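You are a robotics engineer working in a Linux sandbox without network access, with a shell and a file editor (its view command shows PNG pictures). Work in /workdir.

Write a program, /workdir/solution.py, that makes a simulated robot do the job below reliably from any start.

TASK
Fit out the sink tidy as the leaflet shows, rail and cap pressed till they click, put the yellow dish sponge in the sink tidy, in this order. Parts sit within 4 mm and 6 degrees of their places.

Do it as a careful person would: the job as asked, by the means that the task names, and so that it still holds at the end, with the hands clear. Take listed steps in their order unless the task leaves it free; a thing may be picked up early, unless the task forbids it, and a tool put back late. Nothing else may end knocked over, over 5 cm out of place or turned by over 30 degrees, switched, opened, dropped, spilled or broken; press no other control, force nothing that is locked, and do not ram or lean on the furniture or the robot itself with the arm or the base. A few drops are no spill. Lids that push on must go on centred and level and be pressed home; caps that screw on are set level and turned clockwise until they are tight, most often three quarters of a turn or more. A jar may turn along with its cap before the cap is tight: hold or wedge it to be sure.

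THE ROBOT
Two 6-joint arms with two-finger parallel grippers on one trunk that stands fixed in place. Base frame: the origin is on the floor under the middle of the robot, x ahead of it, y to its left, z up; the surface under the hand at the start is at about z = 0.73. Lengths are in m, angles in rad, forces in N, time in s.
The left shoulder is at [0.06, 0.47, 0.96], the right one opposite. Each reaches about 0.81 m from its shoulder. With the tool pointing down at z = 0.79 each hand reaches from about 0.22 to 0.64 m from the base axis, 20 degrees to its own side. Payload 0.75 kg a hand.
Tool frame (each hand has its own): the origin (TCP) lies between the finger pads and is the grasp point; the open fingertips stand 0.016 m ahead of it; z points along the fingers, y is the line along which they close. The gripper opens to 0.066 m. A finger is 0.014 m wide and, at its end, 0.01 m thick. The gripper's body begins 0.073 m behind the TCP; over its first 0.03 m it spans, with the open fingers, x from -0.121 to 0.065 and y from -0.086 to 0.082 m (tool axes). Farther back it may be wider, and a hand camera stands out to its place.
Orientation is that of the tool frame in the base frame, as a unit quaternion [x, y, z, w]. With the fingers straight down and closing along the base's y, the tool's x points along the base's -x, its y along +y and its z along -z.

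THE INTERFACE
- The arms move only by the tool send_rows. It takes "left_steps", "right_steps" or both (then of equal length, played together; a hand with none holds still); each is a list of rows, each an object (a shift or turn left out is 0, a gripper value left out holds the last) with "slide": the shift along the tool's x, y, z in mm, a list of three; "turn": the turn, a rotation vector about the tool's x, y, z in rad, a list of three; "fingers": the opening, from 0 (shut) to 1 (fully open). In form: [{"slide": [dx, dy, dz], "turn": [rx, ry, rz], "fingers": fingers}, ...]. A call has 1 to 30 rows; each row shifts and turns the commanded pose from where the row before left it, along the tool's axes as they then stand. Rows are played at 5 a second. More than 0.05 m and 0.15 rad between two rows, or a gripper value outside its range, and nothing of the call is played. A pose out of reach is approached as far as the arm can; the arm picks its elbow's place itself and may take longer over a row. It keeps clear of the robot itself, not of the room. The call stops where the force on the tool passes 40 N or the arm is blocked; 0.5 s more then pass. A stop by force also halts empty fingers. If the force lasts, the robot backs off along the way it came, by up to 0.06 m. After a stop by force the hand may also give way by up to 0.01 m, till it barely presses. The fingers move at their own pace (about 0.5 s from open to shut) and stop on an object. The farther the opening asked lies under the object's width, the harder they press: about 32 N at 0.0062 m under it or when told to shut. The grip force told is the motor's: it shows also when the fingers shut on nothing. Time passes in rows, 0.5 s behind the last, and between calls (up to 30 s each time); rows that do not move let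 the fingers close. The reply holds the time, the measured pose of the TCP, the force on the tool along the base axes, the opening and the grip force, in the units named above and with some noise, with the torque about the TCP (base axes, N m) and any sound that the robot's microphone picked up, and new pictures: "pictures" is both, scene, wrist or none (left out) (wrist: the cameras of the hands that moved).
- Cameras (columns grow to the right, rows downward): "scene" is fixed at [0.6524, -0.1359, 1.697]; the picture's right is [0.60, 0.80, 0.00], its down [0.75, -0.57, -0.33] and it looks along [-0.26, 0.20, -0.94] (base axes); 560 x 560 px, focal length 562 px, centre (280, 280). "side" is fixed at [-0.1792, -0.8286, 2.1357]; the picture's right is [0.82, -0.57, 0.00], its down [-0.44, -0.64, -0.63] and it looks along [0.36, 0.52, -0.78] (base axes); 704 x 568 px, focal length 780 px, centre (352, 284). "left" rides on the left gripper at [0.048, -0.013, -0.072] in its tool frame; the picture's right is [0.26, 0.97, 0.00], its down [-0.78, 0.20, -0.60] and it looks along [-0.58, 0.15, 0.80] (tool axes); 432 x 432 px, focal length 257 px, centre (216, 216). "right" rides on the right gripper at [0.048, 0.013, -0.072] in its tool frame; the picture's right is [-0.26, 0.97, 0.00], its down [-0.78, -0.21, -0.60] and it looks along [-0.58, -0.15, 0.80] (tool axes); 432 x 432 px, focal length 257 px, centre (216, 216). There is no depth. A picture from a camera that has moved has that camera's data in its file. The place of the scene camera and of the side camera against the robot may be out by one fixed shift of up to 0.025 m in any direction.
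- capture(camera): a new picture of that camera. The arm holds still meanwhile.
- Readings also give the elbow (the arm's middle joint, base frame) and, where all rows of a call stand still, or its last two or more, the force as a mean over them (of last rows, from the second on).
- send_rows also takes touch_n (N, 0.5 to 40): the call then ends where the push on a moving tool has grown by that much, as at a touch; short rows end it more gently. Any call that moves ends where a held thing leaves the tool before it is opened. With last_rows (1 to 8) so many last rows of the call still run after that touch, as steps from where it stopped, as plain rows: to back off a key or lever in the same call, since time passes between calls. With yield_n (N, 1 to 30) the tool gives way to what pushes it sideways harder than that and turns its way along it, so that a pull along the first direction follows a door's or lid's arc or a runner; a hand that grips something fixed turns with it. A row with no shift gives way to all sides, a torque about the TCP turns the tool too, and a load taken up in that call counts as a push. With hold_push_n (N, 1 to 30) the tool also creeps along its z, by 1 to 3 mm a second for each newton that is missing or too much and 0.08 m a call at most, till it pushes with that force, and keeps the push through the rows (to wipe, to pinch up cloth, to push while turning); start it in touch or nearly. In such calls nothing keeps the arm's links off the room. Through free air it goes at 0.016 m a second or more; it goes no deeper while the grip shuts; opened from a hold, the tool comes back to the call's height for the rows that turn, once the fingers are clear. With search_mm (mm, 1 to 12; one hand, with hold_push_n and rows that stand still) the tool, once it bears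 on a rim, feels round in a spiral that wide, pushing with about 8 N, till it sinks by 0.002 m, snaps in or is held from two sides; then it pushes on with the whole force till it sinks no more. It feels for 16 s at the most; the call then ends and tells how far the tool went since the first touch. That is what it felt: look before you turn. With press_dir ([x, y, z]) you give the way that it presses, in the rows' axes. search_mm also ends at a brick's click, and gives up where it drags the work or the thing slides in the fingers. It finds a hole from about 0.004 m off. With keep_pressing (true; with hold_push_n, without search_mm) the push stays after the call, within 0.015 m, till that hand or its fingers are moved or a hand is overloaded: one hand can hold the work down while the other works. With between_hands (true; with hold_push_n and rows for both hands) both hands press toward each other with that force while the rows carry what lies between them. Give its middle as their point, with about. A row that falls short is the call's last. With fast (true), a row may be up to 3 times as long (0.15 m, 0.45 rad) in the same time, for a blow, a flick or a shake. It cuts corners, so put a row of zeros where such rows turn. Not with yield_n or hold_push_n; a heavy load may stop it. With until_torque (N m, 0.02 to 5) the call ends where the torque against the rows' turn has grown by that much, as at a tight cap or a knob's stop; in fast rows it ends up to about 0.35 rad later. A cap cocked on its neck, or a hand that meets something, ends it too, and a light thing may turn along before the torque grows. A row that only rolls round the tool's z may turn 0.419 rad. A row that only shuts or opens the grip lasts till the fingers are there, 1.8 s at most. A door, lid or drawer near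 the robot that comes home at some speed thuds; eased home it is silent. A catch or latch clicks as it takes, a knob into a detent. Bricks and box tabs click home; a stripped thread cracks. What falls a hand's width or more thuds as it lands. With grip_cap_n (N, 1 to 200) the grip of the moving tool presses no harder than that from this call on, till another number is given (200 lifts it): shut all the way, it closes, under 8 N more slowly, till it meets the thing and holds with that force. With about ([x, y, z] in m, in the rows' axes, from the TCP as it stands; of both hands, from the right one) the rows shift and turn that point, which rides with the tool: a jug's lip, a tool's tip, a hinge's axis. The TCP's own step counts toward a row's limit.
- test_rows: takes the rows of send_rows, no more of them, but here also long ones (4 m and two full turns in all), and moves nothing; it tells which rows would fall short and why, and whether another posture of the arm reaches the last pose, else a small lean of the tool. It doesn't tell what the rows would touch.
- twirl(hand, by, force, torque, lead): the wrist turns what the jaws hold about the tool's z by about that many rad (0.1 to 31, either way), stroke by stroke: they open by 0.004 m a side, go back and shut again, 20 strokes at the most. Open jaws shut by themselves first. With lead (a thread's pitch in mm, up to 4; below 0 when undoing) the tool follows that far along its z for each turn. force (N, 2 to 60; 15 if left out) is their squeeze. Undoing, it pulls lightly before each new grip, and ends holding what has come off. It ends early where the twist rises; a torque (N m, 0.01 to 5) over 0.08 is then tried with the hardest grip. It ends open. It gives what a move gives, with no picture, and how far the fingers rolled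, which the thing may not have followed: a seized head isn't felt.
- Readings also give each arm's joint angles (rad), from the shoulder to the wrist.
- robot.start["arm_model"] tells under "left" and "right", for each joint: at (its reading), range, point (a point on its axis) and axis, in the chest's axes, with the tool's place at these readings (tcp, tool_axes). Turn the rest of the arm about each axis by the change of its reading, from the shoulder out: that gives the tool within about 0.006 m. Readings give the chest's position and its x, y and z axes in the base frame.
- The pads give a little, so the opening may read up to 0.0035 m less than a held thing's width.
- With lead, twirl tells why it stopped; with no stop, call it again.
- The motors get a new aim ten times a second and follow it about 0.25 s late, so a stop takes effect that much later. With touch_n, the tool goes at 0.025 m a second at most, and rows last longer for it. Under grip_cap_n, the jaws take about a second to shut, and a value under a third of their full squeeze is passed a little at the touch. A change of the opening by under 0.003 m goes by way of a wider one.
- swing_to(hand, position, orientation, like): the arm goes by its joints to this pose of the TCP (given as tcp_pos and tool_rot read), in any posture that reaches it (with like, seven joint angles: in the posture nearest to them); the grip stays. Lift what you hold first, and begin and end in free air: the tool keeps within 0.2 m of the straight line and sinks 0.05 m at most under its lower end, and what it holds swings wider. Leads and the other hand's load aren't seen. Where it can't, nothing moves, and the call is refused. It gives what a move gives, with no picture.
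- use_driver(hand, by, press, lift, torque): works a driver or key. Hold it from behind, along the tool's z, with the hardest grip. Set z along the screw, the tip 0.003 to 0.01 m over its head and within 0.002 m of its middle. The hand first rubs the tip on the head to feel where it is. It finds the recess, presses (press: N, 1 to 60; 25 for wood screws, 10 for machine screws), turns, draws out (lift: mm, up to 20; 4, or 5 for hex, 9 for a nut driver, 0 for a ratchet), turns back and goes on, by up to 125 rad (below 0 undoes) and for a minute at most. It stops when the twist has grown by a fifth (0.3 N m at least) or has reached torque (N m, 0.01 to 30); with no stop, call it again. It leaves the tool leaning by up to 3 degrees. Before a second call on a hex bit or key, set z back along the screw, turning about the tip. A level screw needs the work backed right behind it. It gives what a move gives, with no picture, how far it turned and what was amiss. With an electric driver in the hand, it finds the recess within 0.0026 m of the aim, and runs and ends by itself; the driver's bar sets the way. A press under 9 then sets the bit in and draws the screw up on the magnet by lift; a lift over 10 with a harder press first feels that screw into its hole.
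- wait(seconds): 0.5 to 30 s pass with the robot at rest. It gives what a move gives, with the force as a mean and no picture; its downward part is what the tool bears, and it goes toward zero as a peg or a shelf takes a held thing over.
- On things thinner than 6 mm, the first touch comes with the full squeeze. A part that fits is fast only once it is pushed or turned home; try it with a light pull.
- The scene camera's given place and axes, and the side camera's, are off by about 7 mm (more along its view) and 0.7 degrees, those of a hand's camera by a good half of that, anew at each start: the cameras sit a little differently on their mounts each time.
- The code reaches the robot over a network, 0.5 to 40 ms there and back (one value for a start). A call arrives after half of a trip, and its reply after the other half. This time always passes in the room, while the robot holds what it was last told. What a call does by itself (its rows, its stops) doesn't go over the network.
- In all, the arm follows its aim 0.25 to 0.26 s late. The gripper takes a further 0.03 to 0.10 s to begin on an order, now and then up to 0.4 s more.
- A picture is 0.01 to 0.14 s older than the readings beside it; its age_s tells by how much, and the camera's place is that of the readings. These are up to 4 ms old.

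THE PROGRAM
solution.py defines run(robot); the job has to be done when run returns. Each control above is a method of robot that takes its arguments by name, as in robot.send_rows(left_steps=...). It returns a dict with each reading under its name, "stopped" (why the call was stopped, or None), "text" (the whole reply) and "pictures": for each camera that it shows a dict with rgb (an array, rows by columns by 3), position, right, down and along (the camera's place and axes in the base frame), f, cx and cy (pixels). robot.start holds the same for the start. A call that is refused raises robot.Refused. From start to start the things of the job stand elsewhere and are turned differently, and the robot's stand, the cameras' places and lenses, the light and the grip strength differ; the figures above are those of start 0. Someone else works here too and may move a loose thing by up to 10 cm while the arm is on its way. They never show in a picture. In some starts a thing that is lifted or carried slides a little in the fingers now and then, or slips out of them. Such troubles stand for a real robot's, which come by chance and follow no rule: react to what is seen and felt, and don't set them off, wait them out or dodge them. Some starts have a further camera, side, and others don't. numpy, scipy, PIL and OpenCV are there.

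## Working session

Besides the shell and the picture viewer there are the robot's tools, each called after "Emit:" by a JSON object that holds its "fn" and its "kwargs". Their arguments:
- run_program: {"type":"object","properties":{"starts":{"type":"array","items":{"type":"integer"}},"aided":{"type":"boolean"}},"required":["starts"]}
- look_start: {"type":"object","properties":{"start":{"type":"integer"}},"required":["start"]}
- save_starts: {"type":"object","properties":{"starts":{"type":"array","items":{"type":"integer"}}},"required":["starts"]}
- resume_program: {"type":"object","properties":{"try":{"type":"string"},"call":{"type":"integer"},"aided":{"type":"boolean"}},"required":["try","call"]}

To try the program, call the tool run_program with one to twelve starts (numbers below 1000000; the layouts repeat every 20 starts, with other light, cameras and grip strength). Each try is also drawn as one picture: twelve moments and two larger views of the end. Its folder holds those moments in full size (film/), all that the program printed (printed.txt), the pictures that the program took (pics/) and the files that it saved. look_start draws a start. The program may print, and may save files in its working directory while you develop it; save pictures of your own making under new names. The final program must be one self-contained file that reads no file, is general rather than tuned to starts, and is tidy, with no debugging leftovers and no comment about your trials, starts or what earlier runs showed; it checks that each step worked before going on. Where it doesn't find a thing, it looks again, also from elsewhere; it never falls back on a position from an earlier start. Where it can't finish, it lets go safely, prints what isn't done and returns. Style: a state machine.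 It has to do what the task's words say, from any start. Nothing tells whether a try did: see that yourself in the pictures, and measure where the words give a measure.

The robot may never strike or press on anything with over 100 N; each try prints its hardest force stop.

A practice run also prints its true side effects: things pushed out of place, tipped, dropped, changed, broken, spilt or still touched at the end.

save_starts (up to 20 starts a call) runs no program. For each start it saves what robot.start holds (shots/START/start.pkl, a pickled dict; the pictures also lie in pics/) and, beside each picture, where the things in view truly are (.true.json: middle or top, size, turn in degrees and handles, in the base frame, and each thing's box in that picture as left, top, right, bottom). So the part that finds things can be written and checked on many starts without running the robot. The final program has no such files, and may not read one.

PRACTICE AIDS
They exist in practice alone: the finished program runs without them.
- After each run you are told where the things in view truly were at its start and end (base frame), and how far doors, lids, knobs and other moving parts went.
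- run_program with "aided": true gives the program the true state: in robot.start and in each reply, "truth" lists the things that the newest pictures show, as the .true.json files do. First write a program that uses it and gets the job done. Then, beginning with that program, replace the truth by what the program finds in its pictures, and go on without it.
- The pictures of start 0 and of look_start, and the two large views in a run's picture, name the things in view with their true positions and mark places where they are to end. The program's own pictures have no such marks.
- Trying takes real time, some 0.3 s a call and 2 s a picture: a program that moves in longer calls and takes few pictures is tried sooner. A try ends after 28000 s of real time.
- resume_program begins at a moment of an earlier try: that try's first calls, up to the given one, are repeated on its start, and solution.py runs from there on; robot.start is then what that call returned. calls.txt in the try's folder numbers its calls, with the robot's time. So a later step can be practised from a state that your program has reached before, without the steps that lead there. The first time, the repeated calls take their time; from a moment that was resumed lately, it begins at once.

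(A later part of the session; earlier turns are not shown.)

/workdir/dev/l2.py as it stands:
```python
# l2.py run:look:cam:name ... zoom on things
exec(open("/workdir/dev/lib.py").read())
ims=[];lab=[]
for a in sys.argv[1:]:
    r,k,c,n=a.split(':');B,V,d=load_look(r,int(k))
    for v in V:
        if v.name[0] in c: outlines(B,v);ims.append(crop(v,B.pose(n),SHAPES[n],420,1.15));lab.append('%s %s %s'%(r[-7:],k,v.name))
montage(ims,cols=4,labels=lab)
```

Emit:
{"fn": "run_program", "kwargs": {"starts": [50,52,54,55,56,57,58,59,42,40,44,46], "aided": true}}

```text
start 50: the program ran to its end; ended at 561 s after 311 calls; force stops 0; side effects: none; picture: runs/025_start50/film.png
truly, at the start (base frame, m): sink tidy middle [0.448, -0.055, 0.748], turned -91.0 degrees; drain grid middle [0.614, 0.027, 0.76], turned -97.0 degrees; soap bottle middle [0.433, -0.291, 0.783], turned 15.0 degrees; pot brush middle [0.537, -0.307, 0.769], turned -164.0 degrees; cloth rail middle [0.638, -0.26, 0.799], turned -77.0 degrees; soap cap middle [0.622, -0.111, 0.743], turned -147.0 degrees; dish sponge middle [0.544, 0.244, 0.75]; sink tidy top [0.44, -0.024, 0.741], turned -91.0 degrees; rail block middle [0.638, -0.26, 0.75], turned -77.0 degrees
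truly, at the end (base frame, m): sink tidy middle [0.449, -0.055, 0.748], turned -92.0 degrees; drain grid middle [0.442, -0.024, 0.765], turned -92.0 degrees; soap bottle middle [0.433, -0.291, 0.783], turned 15.0 degrees; pot brush middle [0.537, -0.307, 0.769], turned -164.0 degrees; cloth rail middle [0.515, -0.026, 0.799], turned 88.0 degrees; soap cap middle [0.623, -0.117, 0.743], turned -141.0 degrees; dish sponge middle [0.44, -0.023, 0.757]; sink tidy top [0.441, -0.024, 0.741], turned -92.0 degrees; dish sponge middle [0.547, 0.328, 0.75]; steel bowl middle [0.546, 0.286, 0.767], turned -92.0 degrees
The tidy is fitted out and the sponge is in it.

start 52: the program ran to its end; ended at 291 s after 190 calls; force stops 0; side effects: none; picture: runs/025_start52/film.png
truly, at the start (base frame, m): sink tidy middle [0.414, -0.085, 0.748], turned -93.0 degrees; drain grid middle [0.577, -0.051, 0.76], turned -87.0 degrees; soap bottle middle [0.345, -0.29, 0.783], turned 103.0 degrees; pot brush middle [0.427, -0.441, 0.769], turned -56.0 degrees; cloth rail middle [0.58, -0.361, 0.799], turned -85.0 degrees; soap cap middle [0.386, -0.365, 0.743], turned -49.0 degrees; dish sponge middle [0.445, 0.192, 0.75]; sink tidy top [0.407, -0.053, 0.741], turned -93.0 degrees; steel bowl middle [0.438, 0.234, 0.767], turned -81.0 degrees; dish sponge middle [0.432, 0.275, 0.75]; rail block middle [0.58, -0.361, 0.75], turned -85.0 degrees
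truly, at the end (base frame, m): sink tidy middle [0.414, -0.085, 0.748], turned -93.0 degrees; drain grid middle [0.408, -0.052, 0.765], turned -93.0 degrees; soap bottle middle [0.345, -0.29, 0.783], turned 103.0 degrees; pot brush middle [0.427, -0.441, 0.769], turned -56.0 degrees; cloth rail middle [0.603, 0.064, 0.736], turned 91.0 degrees; soap cap middle [0.386, -0.365, 0.743], turned -49.0 degrees; dish sponge middle [0.409, -0.054, 0.757]; sink tidy top [0.407, -0.053, 0.741], turned -93.0 degrees; dish sponge middle [0.432, 0.275, 0.75]; steel bowl middle [0.438, 0.234, 0.767], turned -81.0 degrees; rail block middle [0.579, -0.361, 0.75], turned -85.0 degrees
The tidy is fitted out and the sponge is in it.

start 54: the program ran to its end; ended at 483 s after 272 calls; force stops 0; side effects: none; picture: runs/025_start54/film.png
truly, at the start (base frame, m): sink tidy middle [0.409, -0.003, 0.748], turned 86.0 degrees; drain grid middle [0.568, 0.055, 0.76], turned -90.0 degrees; soap bottle middle [0.436, -0.3, 0.783], turned 162.0 degrees; pot brush middle [0.331, -0.201, 0.769], turned 92.0 degrees; cloth rail middle [0.579, -0.164, 0.799], turned -80.0 degrees; soap cap middle [0.405, -0.194, 0.743], turned 112.0 degrees; dish sponge middle [0.478, 0.321, 0.75]; sink tidy top [0.415, -0.034, 0.741], turned 86.0 degrees; rail block middle [0.579, -0.164, 0.75], turned -80.0 degrees
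truly, at the end (base frame, m): sink tidy middle [0.409, -0.003, 0.748], turned 86.0 degrees; drain grid middle [0.415, -0.034, 0.765], turned -94.0 degrees; soap bottle middle [0.436, -0.3, 0.783], turned 162.0 degrees; pot brush middle [0.331, -0.201, 0.769], turned 92.0 degrees; cloth rail middle [0.342, -0.029, 0.799], turned -94.0 degrees; soap cap middle [0.405, -0.194, 0.743], turned 112.0 degrees; dish sponge middle [0.419, -0.012, 0.757]; sink tidy top [0.415, -0.034, 0.741], turned 86.0 degrees; dish sponge middle [0.464, 0.404, 0.75]; steel bowl middle [0.471, 0.362, 0.767], turned -80.0 degrees
The tidy is fitted out and the sponge is in it.

start 55: the program ran to its end; ended at 573 s after 307 calls; force stops 0; side effects: none; picture: runs/025_start55/film.png
truly, at the start (base frame, m): sink tidy middle [0.342, -0.043, 0.748], turned -95.0 degrees; drain grid middle [0.519, -0.031, 0.76], turned -91.0 degrees; soap bottle middle [0.305, -0.281, 0.783], turned 164.0 degrees; pot brush middle [0.392, -0.287, 0.769], turned -144.0 degrees; cloth rail middle [0.543, -0.308, 0.799], turned -93.0 degrees; soap cap middle [0.354, -0.368, 0.743], turned 136.0 degrees; dish sponge middle [0.395, 0.24, 0.75]; sink tidy top [0.336, -0.011, 0.741], turned -95.0 degrees; rail block middle [0.543, -0.308, 0.75], turned -93.0 degrees; steel bowl middle [0.385, 0.28, 0.767], turned -76.0 degrees; dish sponge middle [0.375, 0.321, 0.75]; leaflet middle [0.713, 0.016, 0.863], turned -85.0 degrees
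truly, at the end (base frame, m): sink tidy middle [0.342, -0.043, 0.748], turned -95.0 degrees; drain grid middle [0.335, -0.011, 0.765], turned -95.0 degrees; soap bottle middle [0.305, -0.281, 0.783], turned 164.0 degrees; pot brush middle [0.392, -0.287, 0.769], turned -144.0 degrees; cloth rail middle [0.41, -0.018, 0.799], turned 85.0 degrees; soap cap middle [0.354, -0.368, 0.743], turned 136.0 degrees; dish sponge middle [0.34, 0.009, 0.757]; sink tidy top [0.337, -0.011, 0.741], turned -95.0 degrees; dish sponge middle [0.375, 0.321, 0.75]; steel bowl middle [0.385, 0.28, 0.767], turned -76.0 degrees; rail block middle [0.543, -0.308, 0.75], turned -93.0 degrees
The tidy is fitted out and the sponge is in it.

start 56: the program ran to its end; ended at 662 s after 383 calls; force stops 0; side effects: none; picture: runs/025_start56/film.png
truly, at the start (base frame, m): sink tidy middle [0.374, -0.093, 0.748], turned -83.0 degrees; drain grid middle [0.571, -0.065, 0.76], turned -93.0 degrees; soap bottle middle [0.433, -0.279, 0.783], turned 11.0 degrees; pot brush middle [0.46, -0.44, 0.769], turned -166.0 degrees; cloth rail middle [0.577, -0.285, 0.799], turned -111.0 degrees; soap cap middle [0.441, -0.37, 0.743], turned -178.0 degrees; dish sponge middle [0.444, 0.184, 0.75]; sink tidy top [0.362, -0.063, 0.741], turned -83.0 degrees; steel bowl middle [0.449, 0.226, 0.767], turned -98.0 degrees; dish sponge middle [0.455, 0.268, 0.75]; rail block middle [0.577, -0.285, 0.75], turned -111.0 degrees; leaflet middle [0.776, -0.015, 0.863], turned -89.0 degrees
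truly, at the end (base frame, m): sink tidy middle [0.39, -0.086, 0.748], turned -78.0 degrees; drain grid middle [0.375, -0.057, 0.765], turned -78.0 degrees; soap bottle middle [0.432, -0.28, 0.783], turned 12.0 degrees; pot brush middle [0.46, -0.44, 0.769], turned -166.0 degrees; cloth rail middle [0.447, -0.042, 0.799], turned 102.0 degrees; soap cap middle [0.441, -0.37, 0.743], turned -178.0 degrees; dish sponge middle [0.378, -0.057, 0.757]; sink tidy top [0.375, -0.057, 0.741], turned -78.0 degrees; dish sponge middle [0.455, 0.268, 0.75]; steel bowl middle [0.449, 0.226, 0.767], turned -98.0 degrees
The tidy is fitted out and the sponge is in it.

start 57: the program ran to its end; ended at 710 s after 309 calls; force stops 0; side effects: none; picture: runs/025_start57/film.png
truly, at the start (base frame, m): sink tidy middle [0.339, 0.004, 0.748], turned -101.0 degrees; drain grid middle [0.52, 0.064, 0.76], turned -88.0 degrees; soap bottle middle [0.352, -0.235, 0.783], turned -166.0 degrees; pot brush middle [0.673, -0.169, 0.769], turned -127.0 degrees; cloth rail middle [0.536, -0.176, 0.799], turned -79.0 degrees; soap cap middle [0.409, -0.304, 0.743], turned -16.0 degrees; dish sponge middle [0.384, 0.336, 0.75]; sink tidy top [0.337, 0.036, 0.741], turned -101.0 degrees; steel bowl middle [0.386, 0.378, 0.767], turned -92.0 degrees; dish sponge middle [0.387, 0.42, 0.75]; leaflet middle [0.701, 0.101, 0.863], turned -91.0 degrees; rail block middle [0.536, -0.176, 0.75], turned -79.0 degrees
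truly, at the end (base frame, m): sink tidy middle [0.338, 0.014, 0.748], turned -101.0 degrees; drain grid middle [0.339, 0.041, 0.765], turned -101.0 degrees; soap bottle middle [0.352, -0.235, 0.783], turned -166.0 degrees; pot brush middle [0.673, -0.169, 0.769], turned -127.0 degrees; cloth rail middle [0.508, 0.049, 0.736], turned -129.0 degrees; soap cap middle [0.409, -0.304, 0.743], turned -16.0 degrees; dish sponge middle [0.384, 0.336, 0.75]; sink tidy top [0.336, 0.046, 0.741], turned -101.0 degrees; dish sponge middle [0.387, 0.42, 0.75]; steel bowl middle [0.386, 0.378, 0.767], turned -92.0 degrees
The tidy is fitted out and the sponge is in it.

start 58: the program ran to its end; ended at 510 s after 267 calls; force stops 0; side effects: none; picture: runs/025_start58/film.png
truly, at the start (base frame, m): sink tidy middle [0.294, 0.054, 0.748], turned -96.0 degrees; drain grid middle [0.485, 0.145, 0.76], turned -102.0 degrees; soap bottle middle [0.333, -0.196, 0.783], turned -83.0 degrees; pot brush middle [0.313, -0.275, 0.769], turned 167.0 degrees; cloth rail middle [0.454, -0.093, 0.799], turned -84.0 degrees; soap cap middle [0.219, -0.162, 0.743], turned 135.0 degrees; dish sponge middle [0.335, 0.382, 0.75]; sink tidy top [0.289, 0.086, 0.741], turned -96.0 degrees; rail block middle [0.454, -0.093, 0.75], turned -84.0 degrees; steel bowl middle [0.336, 0.424, 0.767], turned -92.0 degrees; dish sponge middle [0.338, 0.466, 0.75]; leaflet middle [0.676, 0.228, 0.863], turned -89.0 degrees
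truly, at the end (base frame, m): sink tidy middle [0.295, 0.055, 0.748], turned -96.0 degrees; drain grid middle [0.29, 0.087, 0.765], turned 84.0 degrees; soap bottle middle [0.333, -0.196, 0.783], turned -83.0 degrees; pot brush middle [0.313, -0.275, 0.769], turned 167.0 degrees; cloth rail middle [0.363, 0.079, 0.799], turned -96.0 degrees; soap cap middle [0.219, -0.162, 0.743], turned 135.0 degrees; dish sponge middle [0.296, 0.097, 0.757]; sink tidy top [0.29, 0.087, 0.741], turned -96.0 degrees; steel bowl middle [0.336, 0.424, 0.767], turned -92.0 degrees; dish sponge middle [0.338, 0.466, 0.75]
The tidy is fitted out and the sponge is in it.

start 59: the program ran to its end; ended at 747 s after 396 calls; force stops 0; side effects: none; picture: runs/025_start59/film.png
truly, at the start (base frame, m): sink tidy middle [0.442, -0.051, 0.748], turned 104.0 degrees; drain grid middle [0.619, 0.04, 0.76], turned -90.0 degrees; soap bottle middle [0.473, -0.282, 0.783], turned 40.0 degrees; pot brush middle [0.381, -0.279, 0.769], turned 173.0 degrees; cloth rail middle [0.639, -0.209, 0.799], turned -99.0 degrees; soap cap middle [0.565, -0.261, 0.743], turned 177.0 degrees; dish sponge middle [0.519, 0.256, 0.75]; sink tidy top [0.457, -0.079, 0.741], turned 104.0 degrees; rail block middle [0.639, -0.209, 0.75], turned -99.0 degrees; steel bowl middle [0.513, 0.298, 0.767], turned -82.0 degrees; dish sponge middle [0.507, 0.34, 0.75]
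truly, at the end (base frame, m): sink tidy middle [0.442, -0.052, 0.748], turned 104.0 degrees; drain grid middle [0.458, -0.08, 0.765], turned -76.0 degrees; soap bottle middle [0.473, -0.282, 0.783], turned 40.0 degrees; pot brush middle [0.381, -0.279, 0.769], turned 173.0 degrees; cloth rail middle [0.387, -0.098, 0.799], turned -76.0 degrees; soap cap middle [0.509, -0.256, 0.743], turned -131.0 degrees; dish sponge middle [0.457, -0.063, 0.757]; sink tidy top [0.458, -0.08, 0.741], turned 104.0 degrees; dish sponge middle [0.516, 0.344, 0.75]; steel bowl middle [0.513, 0.298, 0.767], turned -82.0 degrees
The tidy is fitted out and the sponge is in it.

start 42: the program ran to its end; ended at 605 s after 329 calls; force stops 0; side effects: none; picture: runs/025_start42/film.png
truly, at the start (base frame, m): sink tidy middle [0.353, 0.044, 0.748], turned -94.0 degrees; drain grid middle [0.519, 0.09, 0.76], turned -90.0 degrees; soap bottle middle [0.287, -0.173, 0.783], turned -168.0 degrees; pot brush middle [0.666, -0.216, 0.769], turned -129.0 degrees; cloth rail middle [0.513, -0.187, 0.799], turned -68.0 degrees; soap cap middle [0.313, -0.318, 0.743], turned -173.0 degrees; dish sponge middle [0.403, 0.328, 0.75]; sink tidy top [0.348, 0.076, 0.741], turned -94.0 degrees; steel bowl middle [0.393, 0.369, 0.767], turned -77.0 degrees; dish sponge middle [0.384, 0.41, 0.75]
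truly, at the end (base frame, m): sink tidy middle [0.353, 0.044, 0.748], turned -94.0 degrees; drain grid middle [0.349, 0.076, 0.765], turned -94.0 degrees; soap bottle middle [0.287, -0.173, 0.783], turned -168.0 degrees; pot brush middle [0.666, -0.216, 0.769], turned -129.0 degrees; cloth rail middle [0.421, 0.07, 0.799], turned 86.0 degrees; soap cap middle [0.313, -0.318, 0.743], turned -173.0 degrees; dish sponge middle [0.348, 0.09, 0.757]; sink tidy top [0.348, 0.076, 0.741], turned -94.0 degrees; dish sponge middle [0.384, 0.41, 0.75]; steel bowl middle [0.393, 0.369, 0.767], turned -77.0 degrees
The tidy is fitted out and the sponge is in it.

start 40: the program ran to its end; ended at 794 s after 469 calls; force stops 0; side effects: none; picture: runs/025_start40/film.png
truly, at the start (base frame, m): sink tidy middle [0.382, 0.051, 0.748], turned -88.0 degrees; drain grid middle [0.56, 0.046, 0.76], turned -83.0 degrees; soap bottle middle [0.382, -0.184, 0.783], turned -16.0 degrees; pot brush middle [0.382, -0.292, 0.769], turned -169.0 degrees; cloth rail middle [0.514, -0.19, 0.799], turned -60.0 degrees; soap cap middle [0.299, -0.135, 0.743], turned 103.0 degrees; dish sponge middle [0.455, 0.321, 0.75]; sink tidy top [0.373, 0.081, 0.741], turned -88.0 degrees; rail block middle [0.514, -0.19, 0.75], turned -60.0 degrees; steel bowl middle [0.454, 0.363, 0.767], turned -89.0 degrees
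truly, at the end (base frame, m): sink tidy middle [0.383, 0.052, 0.748], turned -88.0 degrees; drain grid middle [0.374, 0.083, 0.765], turned -88.0 degrees; soap bottle middle [0.382, -0.184, 0.783], turned -16.0 degrees; pot brush middle [0.382, -0.292, 0.769], turned -169.0 degrees; cloth rail middle [0.447, 0.085, 0.799], turned 92.0 degrees; soap cap middle [0.299, -0.135, 0.743], turned 103.0 degrees; dish sponge middle [0.509, 0.043, 0.746]; sink tidy top [0.374, 0.082, 0.741], turned -88.0 degrees; dish sponge middle [0.453, 0.405, 0.75]; steel bowl middle [0.454, 0.363, 0.767], turned -89.0 degrees
The tidy is fitted out and the sponge is in it.

start 44: the program ran to its end; ended at 679 s after 389 calls; force stops 0; side effects: none; picture: runs/025_start44/film.png
truly, at the start (base frame, m): sink tidy middle [0.383, 0.049, 0.748], turned -92.0 degrees; drain grid middle [0.569, 0.072, 0.76], turned -85.0 degrees; soap bottle middle [0.372, -0.169, 0.783], turned 101.0 degrees; pot brush middle [0.425, -0.251, 0.769], turned 81.0 degrees; cloth rail middle [0.582, -0.196, 0.799], turned -94.0 degrees; soap cap middle [0.45, -0.136, 0.743], turned 138.0 degrees; dish sponge middle [0.452, 0.307, 0.75]; sink tidy top [0.377, 0.081, 0.741], turned -92.0 degrees; rail block middle [0.582, -0.196, 0.75], turned -94.0 degrees; steel bowl middle [0.443, 0.348, 0.767], turned -78.0 degrees
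truly, at the end (base frame, m): sink tidy middle [0.386, 0.052, 0.748], turned -91.0 degrees; drain grid middle [0.378, 0.082, 0.765], turned -91.0 degrees; soap bottle middle [0.372, -0.169, 0.783], turned 101.0 degrees; pot brush middle [0.425, -0.251, 0.769], turned 81.0 degrees; cloth rail middle [0.452, 0.081, 0.799], turned -91.0 degrees; soap cap middle [0.45, -0.136, 0.743], turned 138.0 degrees; dish sponge middle [0.513, 0.036, 0.746]; sink tidy top [0.379, 0.083, 0.741], turned -91.0 degrees; dish sponge middle [0.434, 0.389, 0.75]; steel bowl middle [0.443, 0.348, 0.767], turned -78.0 degrees
The tidy is fitted out and the sponge is in it.

start 46: the program ran to its end; ended at 529 s after 303 calls; force stops 0; side effects: none; picture: runs/025_start46/film.png
truly, at the start (base frame, m): sink tidy middle [0.415, -0.054, 0.748], turned -87.0 degrees; drain grid middle [0.588, -0.034, 0.76], turned -94.0 degrees; soap bottle middle [0.425, -0.305, 0.783], turned 136.0 degrees; pot brush middle [0.454, -0.398, 0.769], turned 148.0 degrees; cloth rail middle [0.608, -0.257, 0.799], turned -81.0 degrees; soap cap middle [0.521, -0.344, 0.743], turned -174.0 degrees; dish sponge middle [0.496, 0.205, 0.75]; sink tidy top [0.405, -0.023, 0.741], turned -87.0 degrees; rail block middle [0.608, -0.257, 0.75], turned -81.0 degrees; steel bowl middle [0.501, 0.246, 0.767], turned -97.0 degrees; dish sponge middle [0.506, 0.288, 0.75]
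truly, at the end (base frame, m): sink tidy middle [0.415, -0.054, 0.748], turned -87.0 degrees; drain grid middle [0.405, -0.023, 0.765], turned -87.0 degrees; soap bottle middle [0.425, -0.305, 0.783], turned 136.0 degrees; pot brush middle [0.454, -0.398, 0.769], turned 148.0 degrees; cloth rail middle [0.479, -0.02, 0.799], turned -87.0 degrees; soap cap middle [0.521, -0.344, 0.743], turned -174.0 degrees; dish sponge middle [0.406, -0.026, 0.757]; sink tidy top [0.405, -0.023, 0.741], turned -87.0 degrees; dish sponge middle [0.506, 0.288, 0.75]; steel bowl middle [0.501, 0.246, 0.767], turned -97.0 degrees
The tidy is fitted out and the sponge is in it.
```

```bash
cd /workdir; python3 dev/sum.py 025
```

```text
40 | gri/l 1.3 | rai/r SLIP@113 RETREAT@153 RETREAT@174 RETREAT@198 RETREAT@215 RETREAT@236 RETREAT@257 STOP@276(ht hand): the force on the tool changed) RETREAT@278 RETREAT@301 RETREAT@321 0.9 | spo/l SLIP@413 RETREAT@449 GIVE_UP@467 ABANDON END 794s 1026s
42 | gri/l 1.4 | rai/r SLIP@113 | rai/l OFFER@155 | rai/r OFFER@165 HAND_OFF@191 1.4 | spo/l SLIP@265 | spo/r 9.0 END 605s 951s
44 | gri/l 1.0 | rai/r SLIP@103 0.8 | spo/l SLIP@213 | spo/r RETREAT@251 RETREAT@280 RETREAT@297 RETREAT@317 RETREAT@339 RETREAT@361 RETREAT@381 GIVE_UP@387 ABANDON END 679s 973s
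46 | gri/r 0.5 | rai/r SLIP@116 OFFER@160 | rai/l OFFER@170 HAND_OFF@195 1.2 | spo/l 19.1 END 529s 791s
50 | gri/l 0.9 | rai/r SLIP@109 OFFER@155 | rai/l HAND_OFF@177 0.4 | spo/l SLIP@251 18.5 END 561s 883s
52 | gri/r 1.0 | rai/r SLIP@108 GIVE_UP@143 ABANDON | spo/l 20.1 END 291s 399s
54 MOVED@35 grid | gri/l 0.4 | rai/r SLIP@103 0.9 | spo/l SLIP@212 31.0 END 483s 797s
55 | gri/r 1.1 | rai/r SLIP@113 | rai/l OFFER@154 | rai/r HAND_OFF@176 0.5 | spo/l SLIP@244 11.3 END 573s 959s
56 | gri/r 0.3 | rai/r SLIP@121 RETREAT@161 STOP@182(ht hand): the force on the tool changed) RETREAT@184 RETREAT@211 | gri/r 0.9 | rai/r RETREAT@270 0.5 | spo/l 18.1 END 662s 975s
57 | gri/l 0.9 | rai/r SLIP@101 | rai/l OFFER@142 | rai/r OFFER@152 OFFER@162 OFFER@172 OFFER@182 OFFER@192 OFFER@202 OFFER@212 OFFER@222 OFFER@232 OFFER@242 OFFER@252 OFFER@262 OFFER@272 OFFER@282 GIVE_UP@286 GIVE_UP@286 STOP@288(t hand): the force on the tool changed b) ABANDON GIVE_UP@309 ABANDON GIVE_UP@309 ABANDON GIVE_UP@309 END 710s 1181s
58 | gri/l 0.8 | rai/r SLIP@101 0.6 | spo/l SLIP@203 9.6 END 510s 928s
59 | gri/l 0.8 | rai/r SLIP@116 MOVED@123 cap OFFER@157 | rai/l HAND_OFF@179 WITHDRAW@212 2.2 | spo/l SLIP@270 det 10.2? 29.7 END 747s 1160s
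```

```bash
cd /workdir && ./lg 025_start57 126 175 "support|guess|arrive" | cut -c1-150 | head -70; ./py dev/l2.py 025_start57:26:slr:rail 025_start57:27:slr:rail 025_start57:28:slr:rail 025_start57:29:slr:rail
```

```text
134   look#24 left scene rail [-0.1 1.1 6.2] 1
134 STATE take rail left
137   look#25 left rail [-0.3 1.2 6.0] 1
137 before shut [1.1 -0.2 1.0 0.5 -1.5 -1.2] open 27.40
138 width 6.80
138 STATE lift rail left
142   refind tidy 0 123 0.33
142   refind tidy 0.12 114 0.95
142   look#26 left scene rail [2.1 -1.8 13.9] 1
142 STATE carry rail left
142 STATE offer rail left
146   refind rail 0 68 0.28
146   refind rail 0.12 70 0.21
146   look#27 left scene rail [-23.9 51.3 83.2] -45
146 STATE approach rail right
151   refind grid 0 12 0.50
151   refind grid 0.12 12 0.67
151   refind rail 0 74 0.24
151   refind rail 0.12 59 0.22
151   loose hands 0.51 0.54
151   refind rail 0 108 0.19
151   refind rail 0.12 99 0.31
151   unroll 0.16 [-0.000 -0.000 0.000]
151   look#28 right scene rail [-22.5 54.0 86.6] -48
151 STATE choose rail right
151 STATE carry rail left
152 STATE offer rail left
156   refind rail 0 68 0.24
156   refind rail 0.12 53 0.32
156   look#29 left scene rail [-28.8 50.2 88.7] -48
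156 STATE approach rail right
161   refind rail 0 76 0.22
161   refind rail 0.12 68 0.35
161   loose hands 0.53 0.54
161   refind rail 0 117 0.15
161   refind rail 0.12 104 0.20
161   unroll 0.15 [0.000 -0.000 -0.000]
161   look#30 right scene rail [-29.4 47.1 87.1] -46
161 STATE choose rail right
161 STATE carry rail left
162 STATE offer rail left
166   refind rail 0 68 0.12
166   refind rail 0.12 67 0.18
166   look#31 left scene rail [-60.8 32.4 80.6] -56
166 STATE approach rail right
171   refind rail 0 63 0.13
171   refind rail 0.12 61 0.11
171   loose hands 0.39 0.38
171   refind rail 0 104 0.08
171   refind rail 0.12 86 0.05
171   unroll 0.13 [-4.7 -0.7 1.1]
171   look#32 right scene rail [-62.4 33.9 79.2] -58
171 STATE choose rail right
171 STATE carry rail left
172 STATE offer rail left
```

View /workdir/v/m.png

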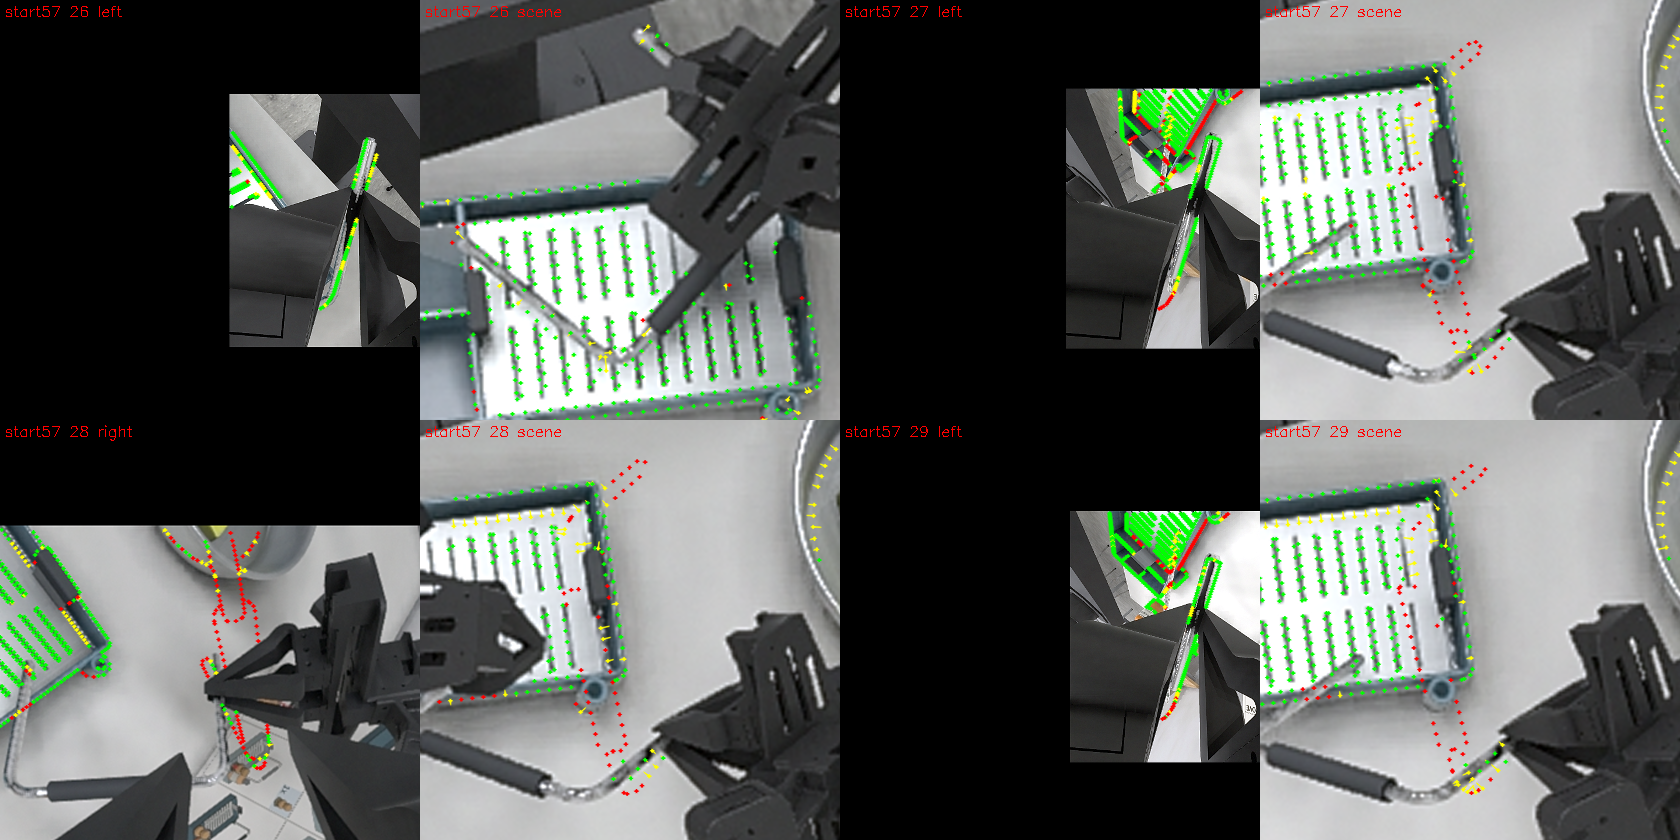

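```bash
cd /workdir && ./lg 025_start40 128 345 "support|guess|arrive|refind|loose|STATE (choose|line_up|approach)|direct|TEXT" | cut -c1-110 | head -64; ./py dev/l2.py 025_start40:25:slr:rail 025_start40:26:slr:rail 025_start40:30:r:rail 025_start56:22:slr:rail 025_start56:26:r:rail 025_start56:30:r:rail
```

```text
130   look#22 scene rail [-3.2 1.8 -0.1] 0
137   look#23 right scene rail [-3.2 1.8 -0.3] 0
149   look#24 right scene rail [-3.3 1.8 -0.3] 0
149 STATE take rail right
153   look#25 right rail [-11.1 -1.0 -0.2] 2
153 before shut [0.0 -0.7 10.3 -0.2 -0.0 1.0] open 23.40
153 STATE retreat rail right
157   look#26 scene rail [-3.6 2.0 -0.3] 0
164   look#27 right scene rail [-3.6 2.0 0.1] 1
170   look#28 right scene rail [-3.7 2.2 0.2] 1
170 STATE take rail right
174   look#29 right rail [-12.7 -0.6 0.2] 2
174 before shut [1.2 0.3 10.3 -0.4 -0.3 1.0] open 23.40
174 STATE retreat rail right
178   look#30 scene rail [-3.2 1.4 0.2] 0
185   look#31 right scene rail [-3.0 1.4 0.5] 1
194   look#32 right scene rail [-3.0 1.5 0.5] 1
194 STATE take rail right
198   look#33 right rail [-11.2 -2.4 0.5] 2
198 before shut [2.0 -0.2 11.0 0.3 -0.3 0.1] open 27.07
198 STATE retreat rail right
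202   look#34 scene rail [-2.9 1.8 0.5] 0
209   look#35 right scene rail [-2.5 1.8 0.3] 1
215   look#36 right scene rail [-2.5 1.8 0.3] 1
215 STATE retreat rail right
219   look#37 scene rail [-2.5 1.9 0.2] 1
226   look#38 right scene rail [-2.4 1.9 0.2] 1
232   look#39 right scene rail [-2.4 2.0 0.2] 0
232 STATE take rail right
236   look#40 right rail [-11.3 -2.9 0.2] 1
236 before shut [-0.8 -0.3 11.5 0.0 0.1 0.6] open 27.07
236 STATE retreat rail right
240   look#41 scene rail [-2.5 1.9 0.2] -0
247   look#42 right scene rail [-2.5 1.7 0.3] 0
253   look#43 right scene rail [-2.5 1.8 0.2] 0
253 STATE take rail right
257   look#44 right rail [-11.6 -2.2 0.2] 1
257 before shut [0.6 -0.8 10.7 -0.0 -0.5 0.6] open 27.07
257 STATE retreat rail right
261   look#45 scene rail [-2.6 2.1 0.2] 0
268   look#46 right scene rail [-2.6 1.9 0.3] 1
274   look#47 right scene rail [-2.8 2.0 0.3] 1
274 STATE take rail right
276 STOPPED stopped in row 10 (right hand): the force on the tool changed by as much as was asked; the command
278   look#48 right rail [-18.3 -8.4 0.4] 1
278 before shut [0.9 -3.4 23.9 -1.0 1.3 1.4] open 23.40
278 STATE retreat rail right
282   look#49 scene rail [-2.8 1.8 0.4] 1
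289   look#50 right scene rail [-2.7 1.9 0.4] 1
298   look#51 right scene rail [-2.7 1.8 0.4] 1
298 STATE take rail right
301   look#52 right rail [-3.2 1.8 0.4] -1
301 before shut [5.7 -8.8 5.9 0.8 1.0 -0.5] open 34.40
301 STATE retreat rail right
305   look#53 scene rail [-2.7 1.3 0.4] -0
312   look#54 right scene rail [-2.5 1.2 0.4] -0
321   look#55 right scene rail [-2.5 1.3 0.4] -0
321 STATE retreat rail right
325   look#56 scene rail [-2.4 1.4 0.4] -0
332   look#57 right scene rail [-2.5 1.4 0.4] -0
338   look#58 right scene rail [-2.6 1.4 0.4] -0
338 STATE take rail right
341   look#59 right rail [-2.7 1.4 0.4] -0
341 before shut [1.2 0.8 -0.1 -0.2 0.1 -0.3] open 34.40
```

View /workdir/v/m.png

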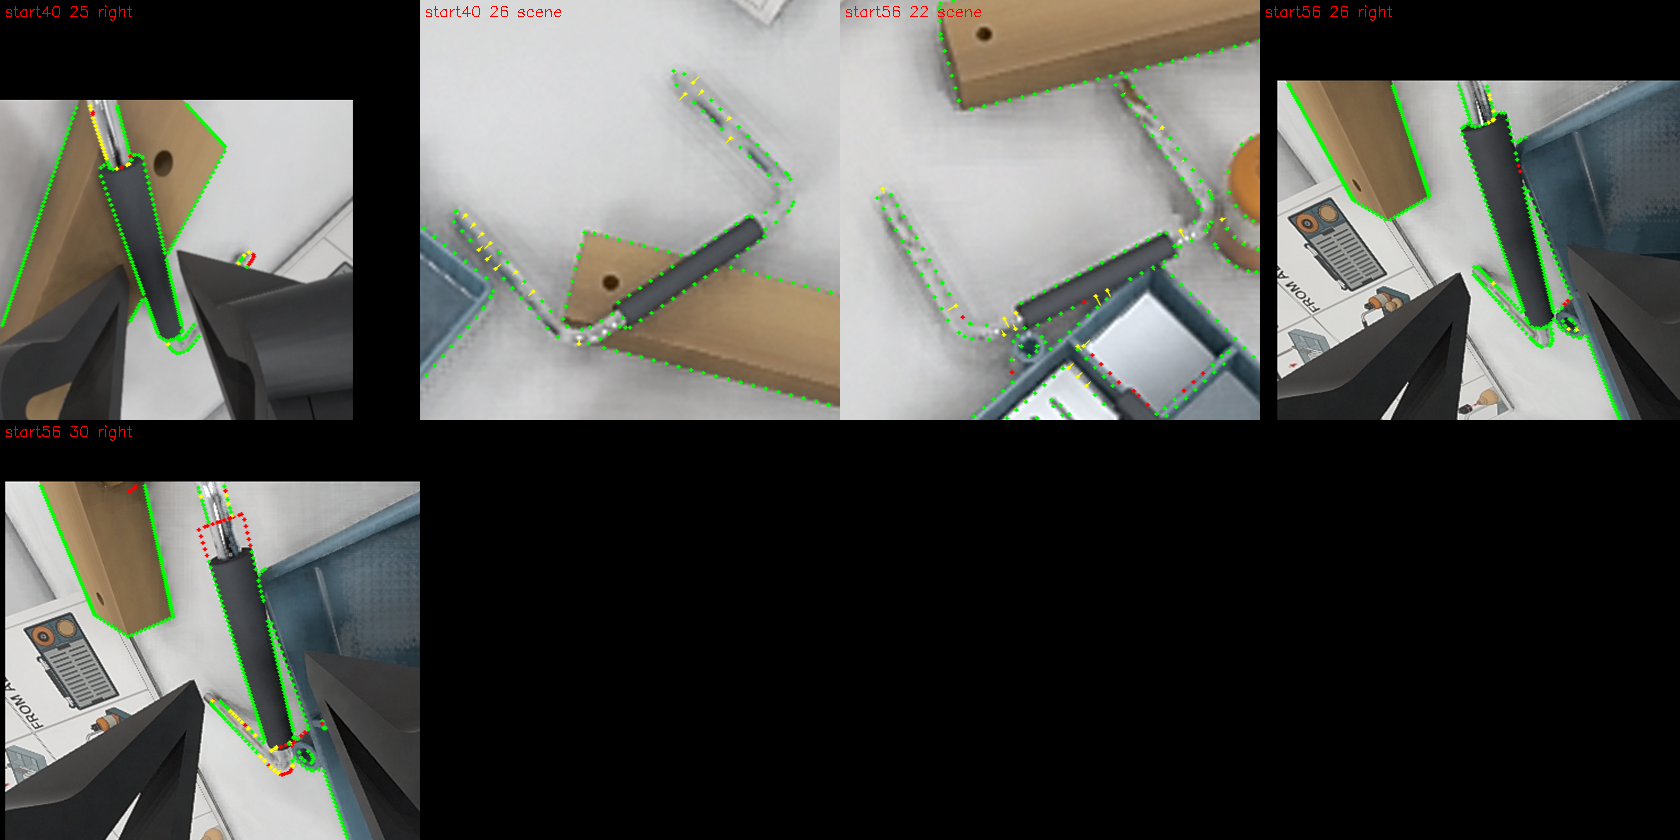

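```bash
cd /workdir && ./lg 025_start44 228 390 "support|guess|refind|loose|STATE (choose|line_up|approach)|TEXT" | cut -c1-110 | head -44; ./lg 025_start40 428 470 "support|guess|refind|loose|STATE (choose|line_up|approach)|TEXT" | cut -c1-110 | head -22; ./py dev/l2.py 025_start44:43:r:sponge 025_start44:44:r:sponge 025_start44:45:s:sponge 025_start52:23:s:rail
```

```text
230   look#39 scene
232 direct sponge 6.95 right
237   look#40 right scene
240   arrive [1.9 -0.4 0.7] [0.085 -0.023 -0.443]
243   arrive [0.248 -0.223 -0.013] [-0.233 0.116 0.189]
246   look#41 right scene
246 STATE take sponge right
249   look#42 right
249 before shut [1.0 1.1 1.1 -1.1 -0.9 0.8] open 66.00
250 width 27.20
251 STATE retreat sponge right
255   look#43 scene
257 direct sponge 9.96 right
262   look#44 right scene
265   arrive [0.401 0.775 -0.391] [-0.048 -0.036 -0.007]
268   look#45 right scene
271   arrive [0.9 -1.2 -0.6] [-0.301 -0.195 -0.216]
274   arrive [0.1 1.0 0.2] [0.356 0.021 0.036]
277   look#46 right scene
277 STATE take sponge right
280   look#47 right
280 before shut [4.5 -2.7 0.3 0.6 2.5 4.2] open 66.00
280 STATE retreat sponge right
284   look#48 scene
286 direct sponge 10.20 right
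291   look#49 right scene
294   arrive [-0.256 -0.553 -0.629] [-0.231 -0.090 -0.264]
297   look#50 right scene
297 STATE retreat sponge right
301   look#51 scene
303 direct sponge 11.54 right
308   look#52 right scene
311   arrive [0.654 -0.088 0.473] [-0.043 -0.101 -0.088]
314   look#53 right scene
314 STATE take sponge right
317   look#54 right
317 before shut [2.3 2.5 5.1 -0.7 1.9 -3.8] open 66.00
317 STATE retreat sponge right
321   look#55 scene
323 direct sponge 14.50 right
328   look#56 right scene
331   arrive [-0.840 -0.528 -0.507] [-0.120 0.193 0.059]
334   look#57 right scene
334 STATE take sponge right
430   look#74 scene
432 direct sponge 8.69 left
437   look#75 left scene
440   arrive [2.1 -1.4 5.3] [-0.610 -0.520 -0.050]
443   arrive [0.2 0.3 1.5] [0.272 -0.036 -0.043]
446   look#76 left scene
446 STATE take sponge left
449   look#77 left
449 before shut [2.8 -2.8 3.3 1.3 3.0 4.6] open 66.00
449 STATE retreat sponge left
453   look#78 scene
455 direct sponge inf None
457   look#79 scene
459 direct sponge inf None
461   look#80 scene
463 direct sponge inf None
465   look#81 scene
467 direct sponge inf None
467 STATE give_up sponge left
467 STATE let_go sponge left
467 ABANDON sponge
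469   look#82 scene
```

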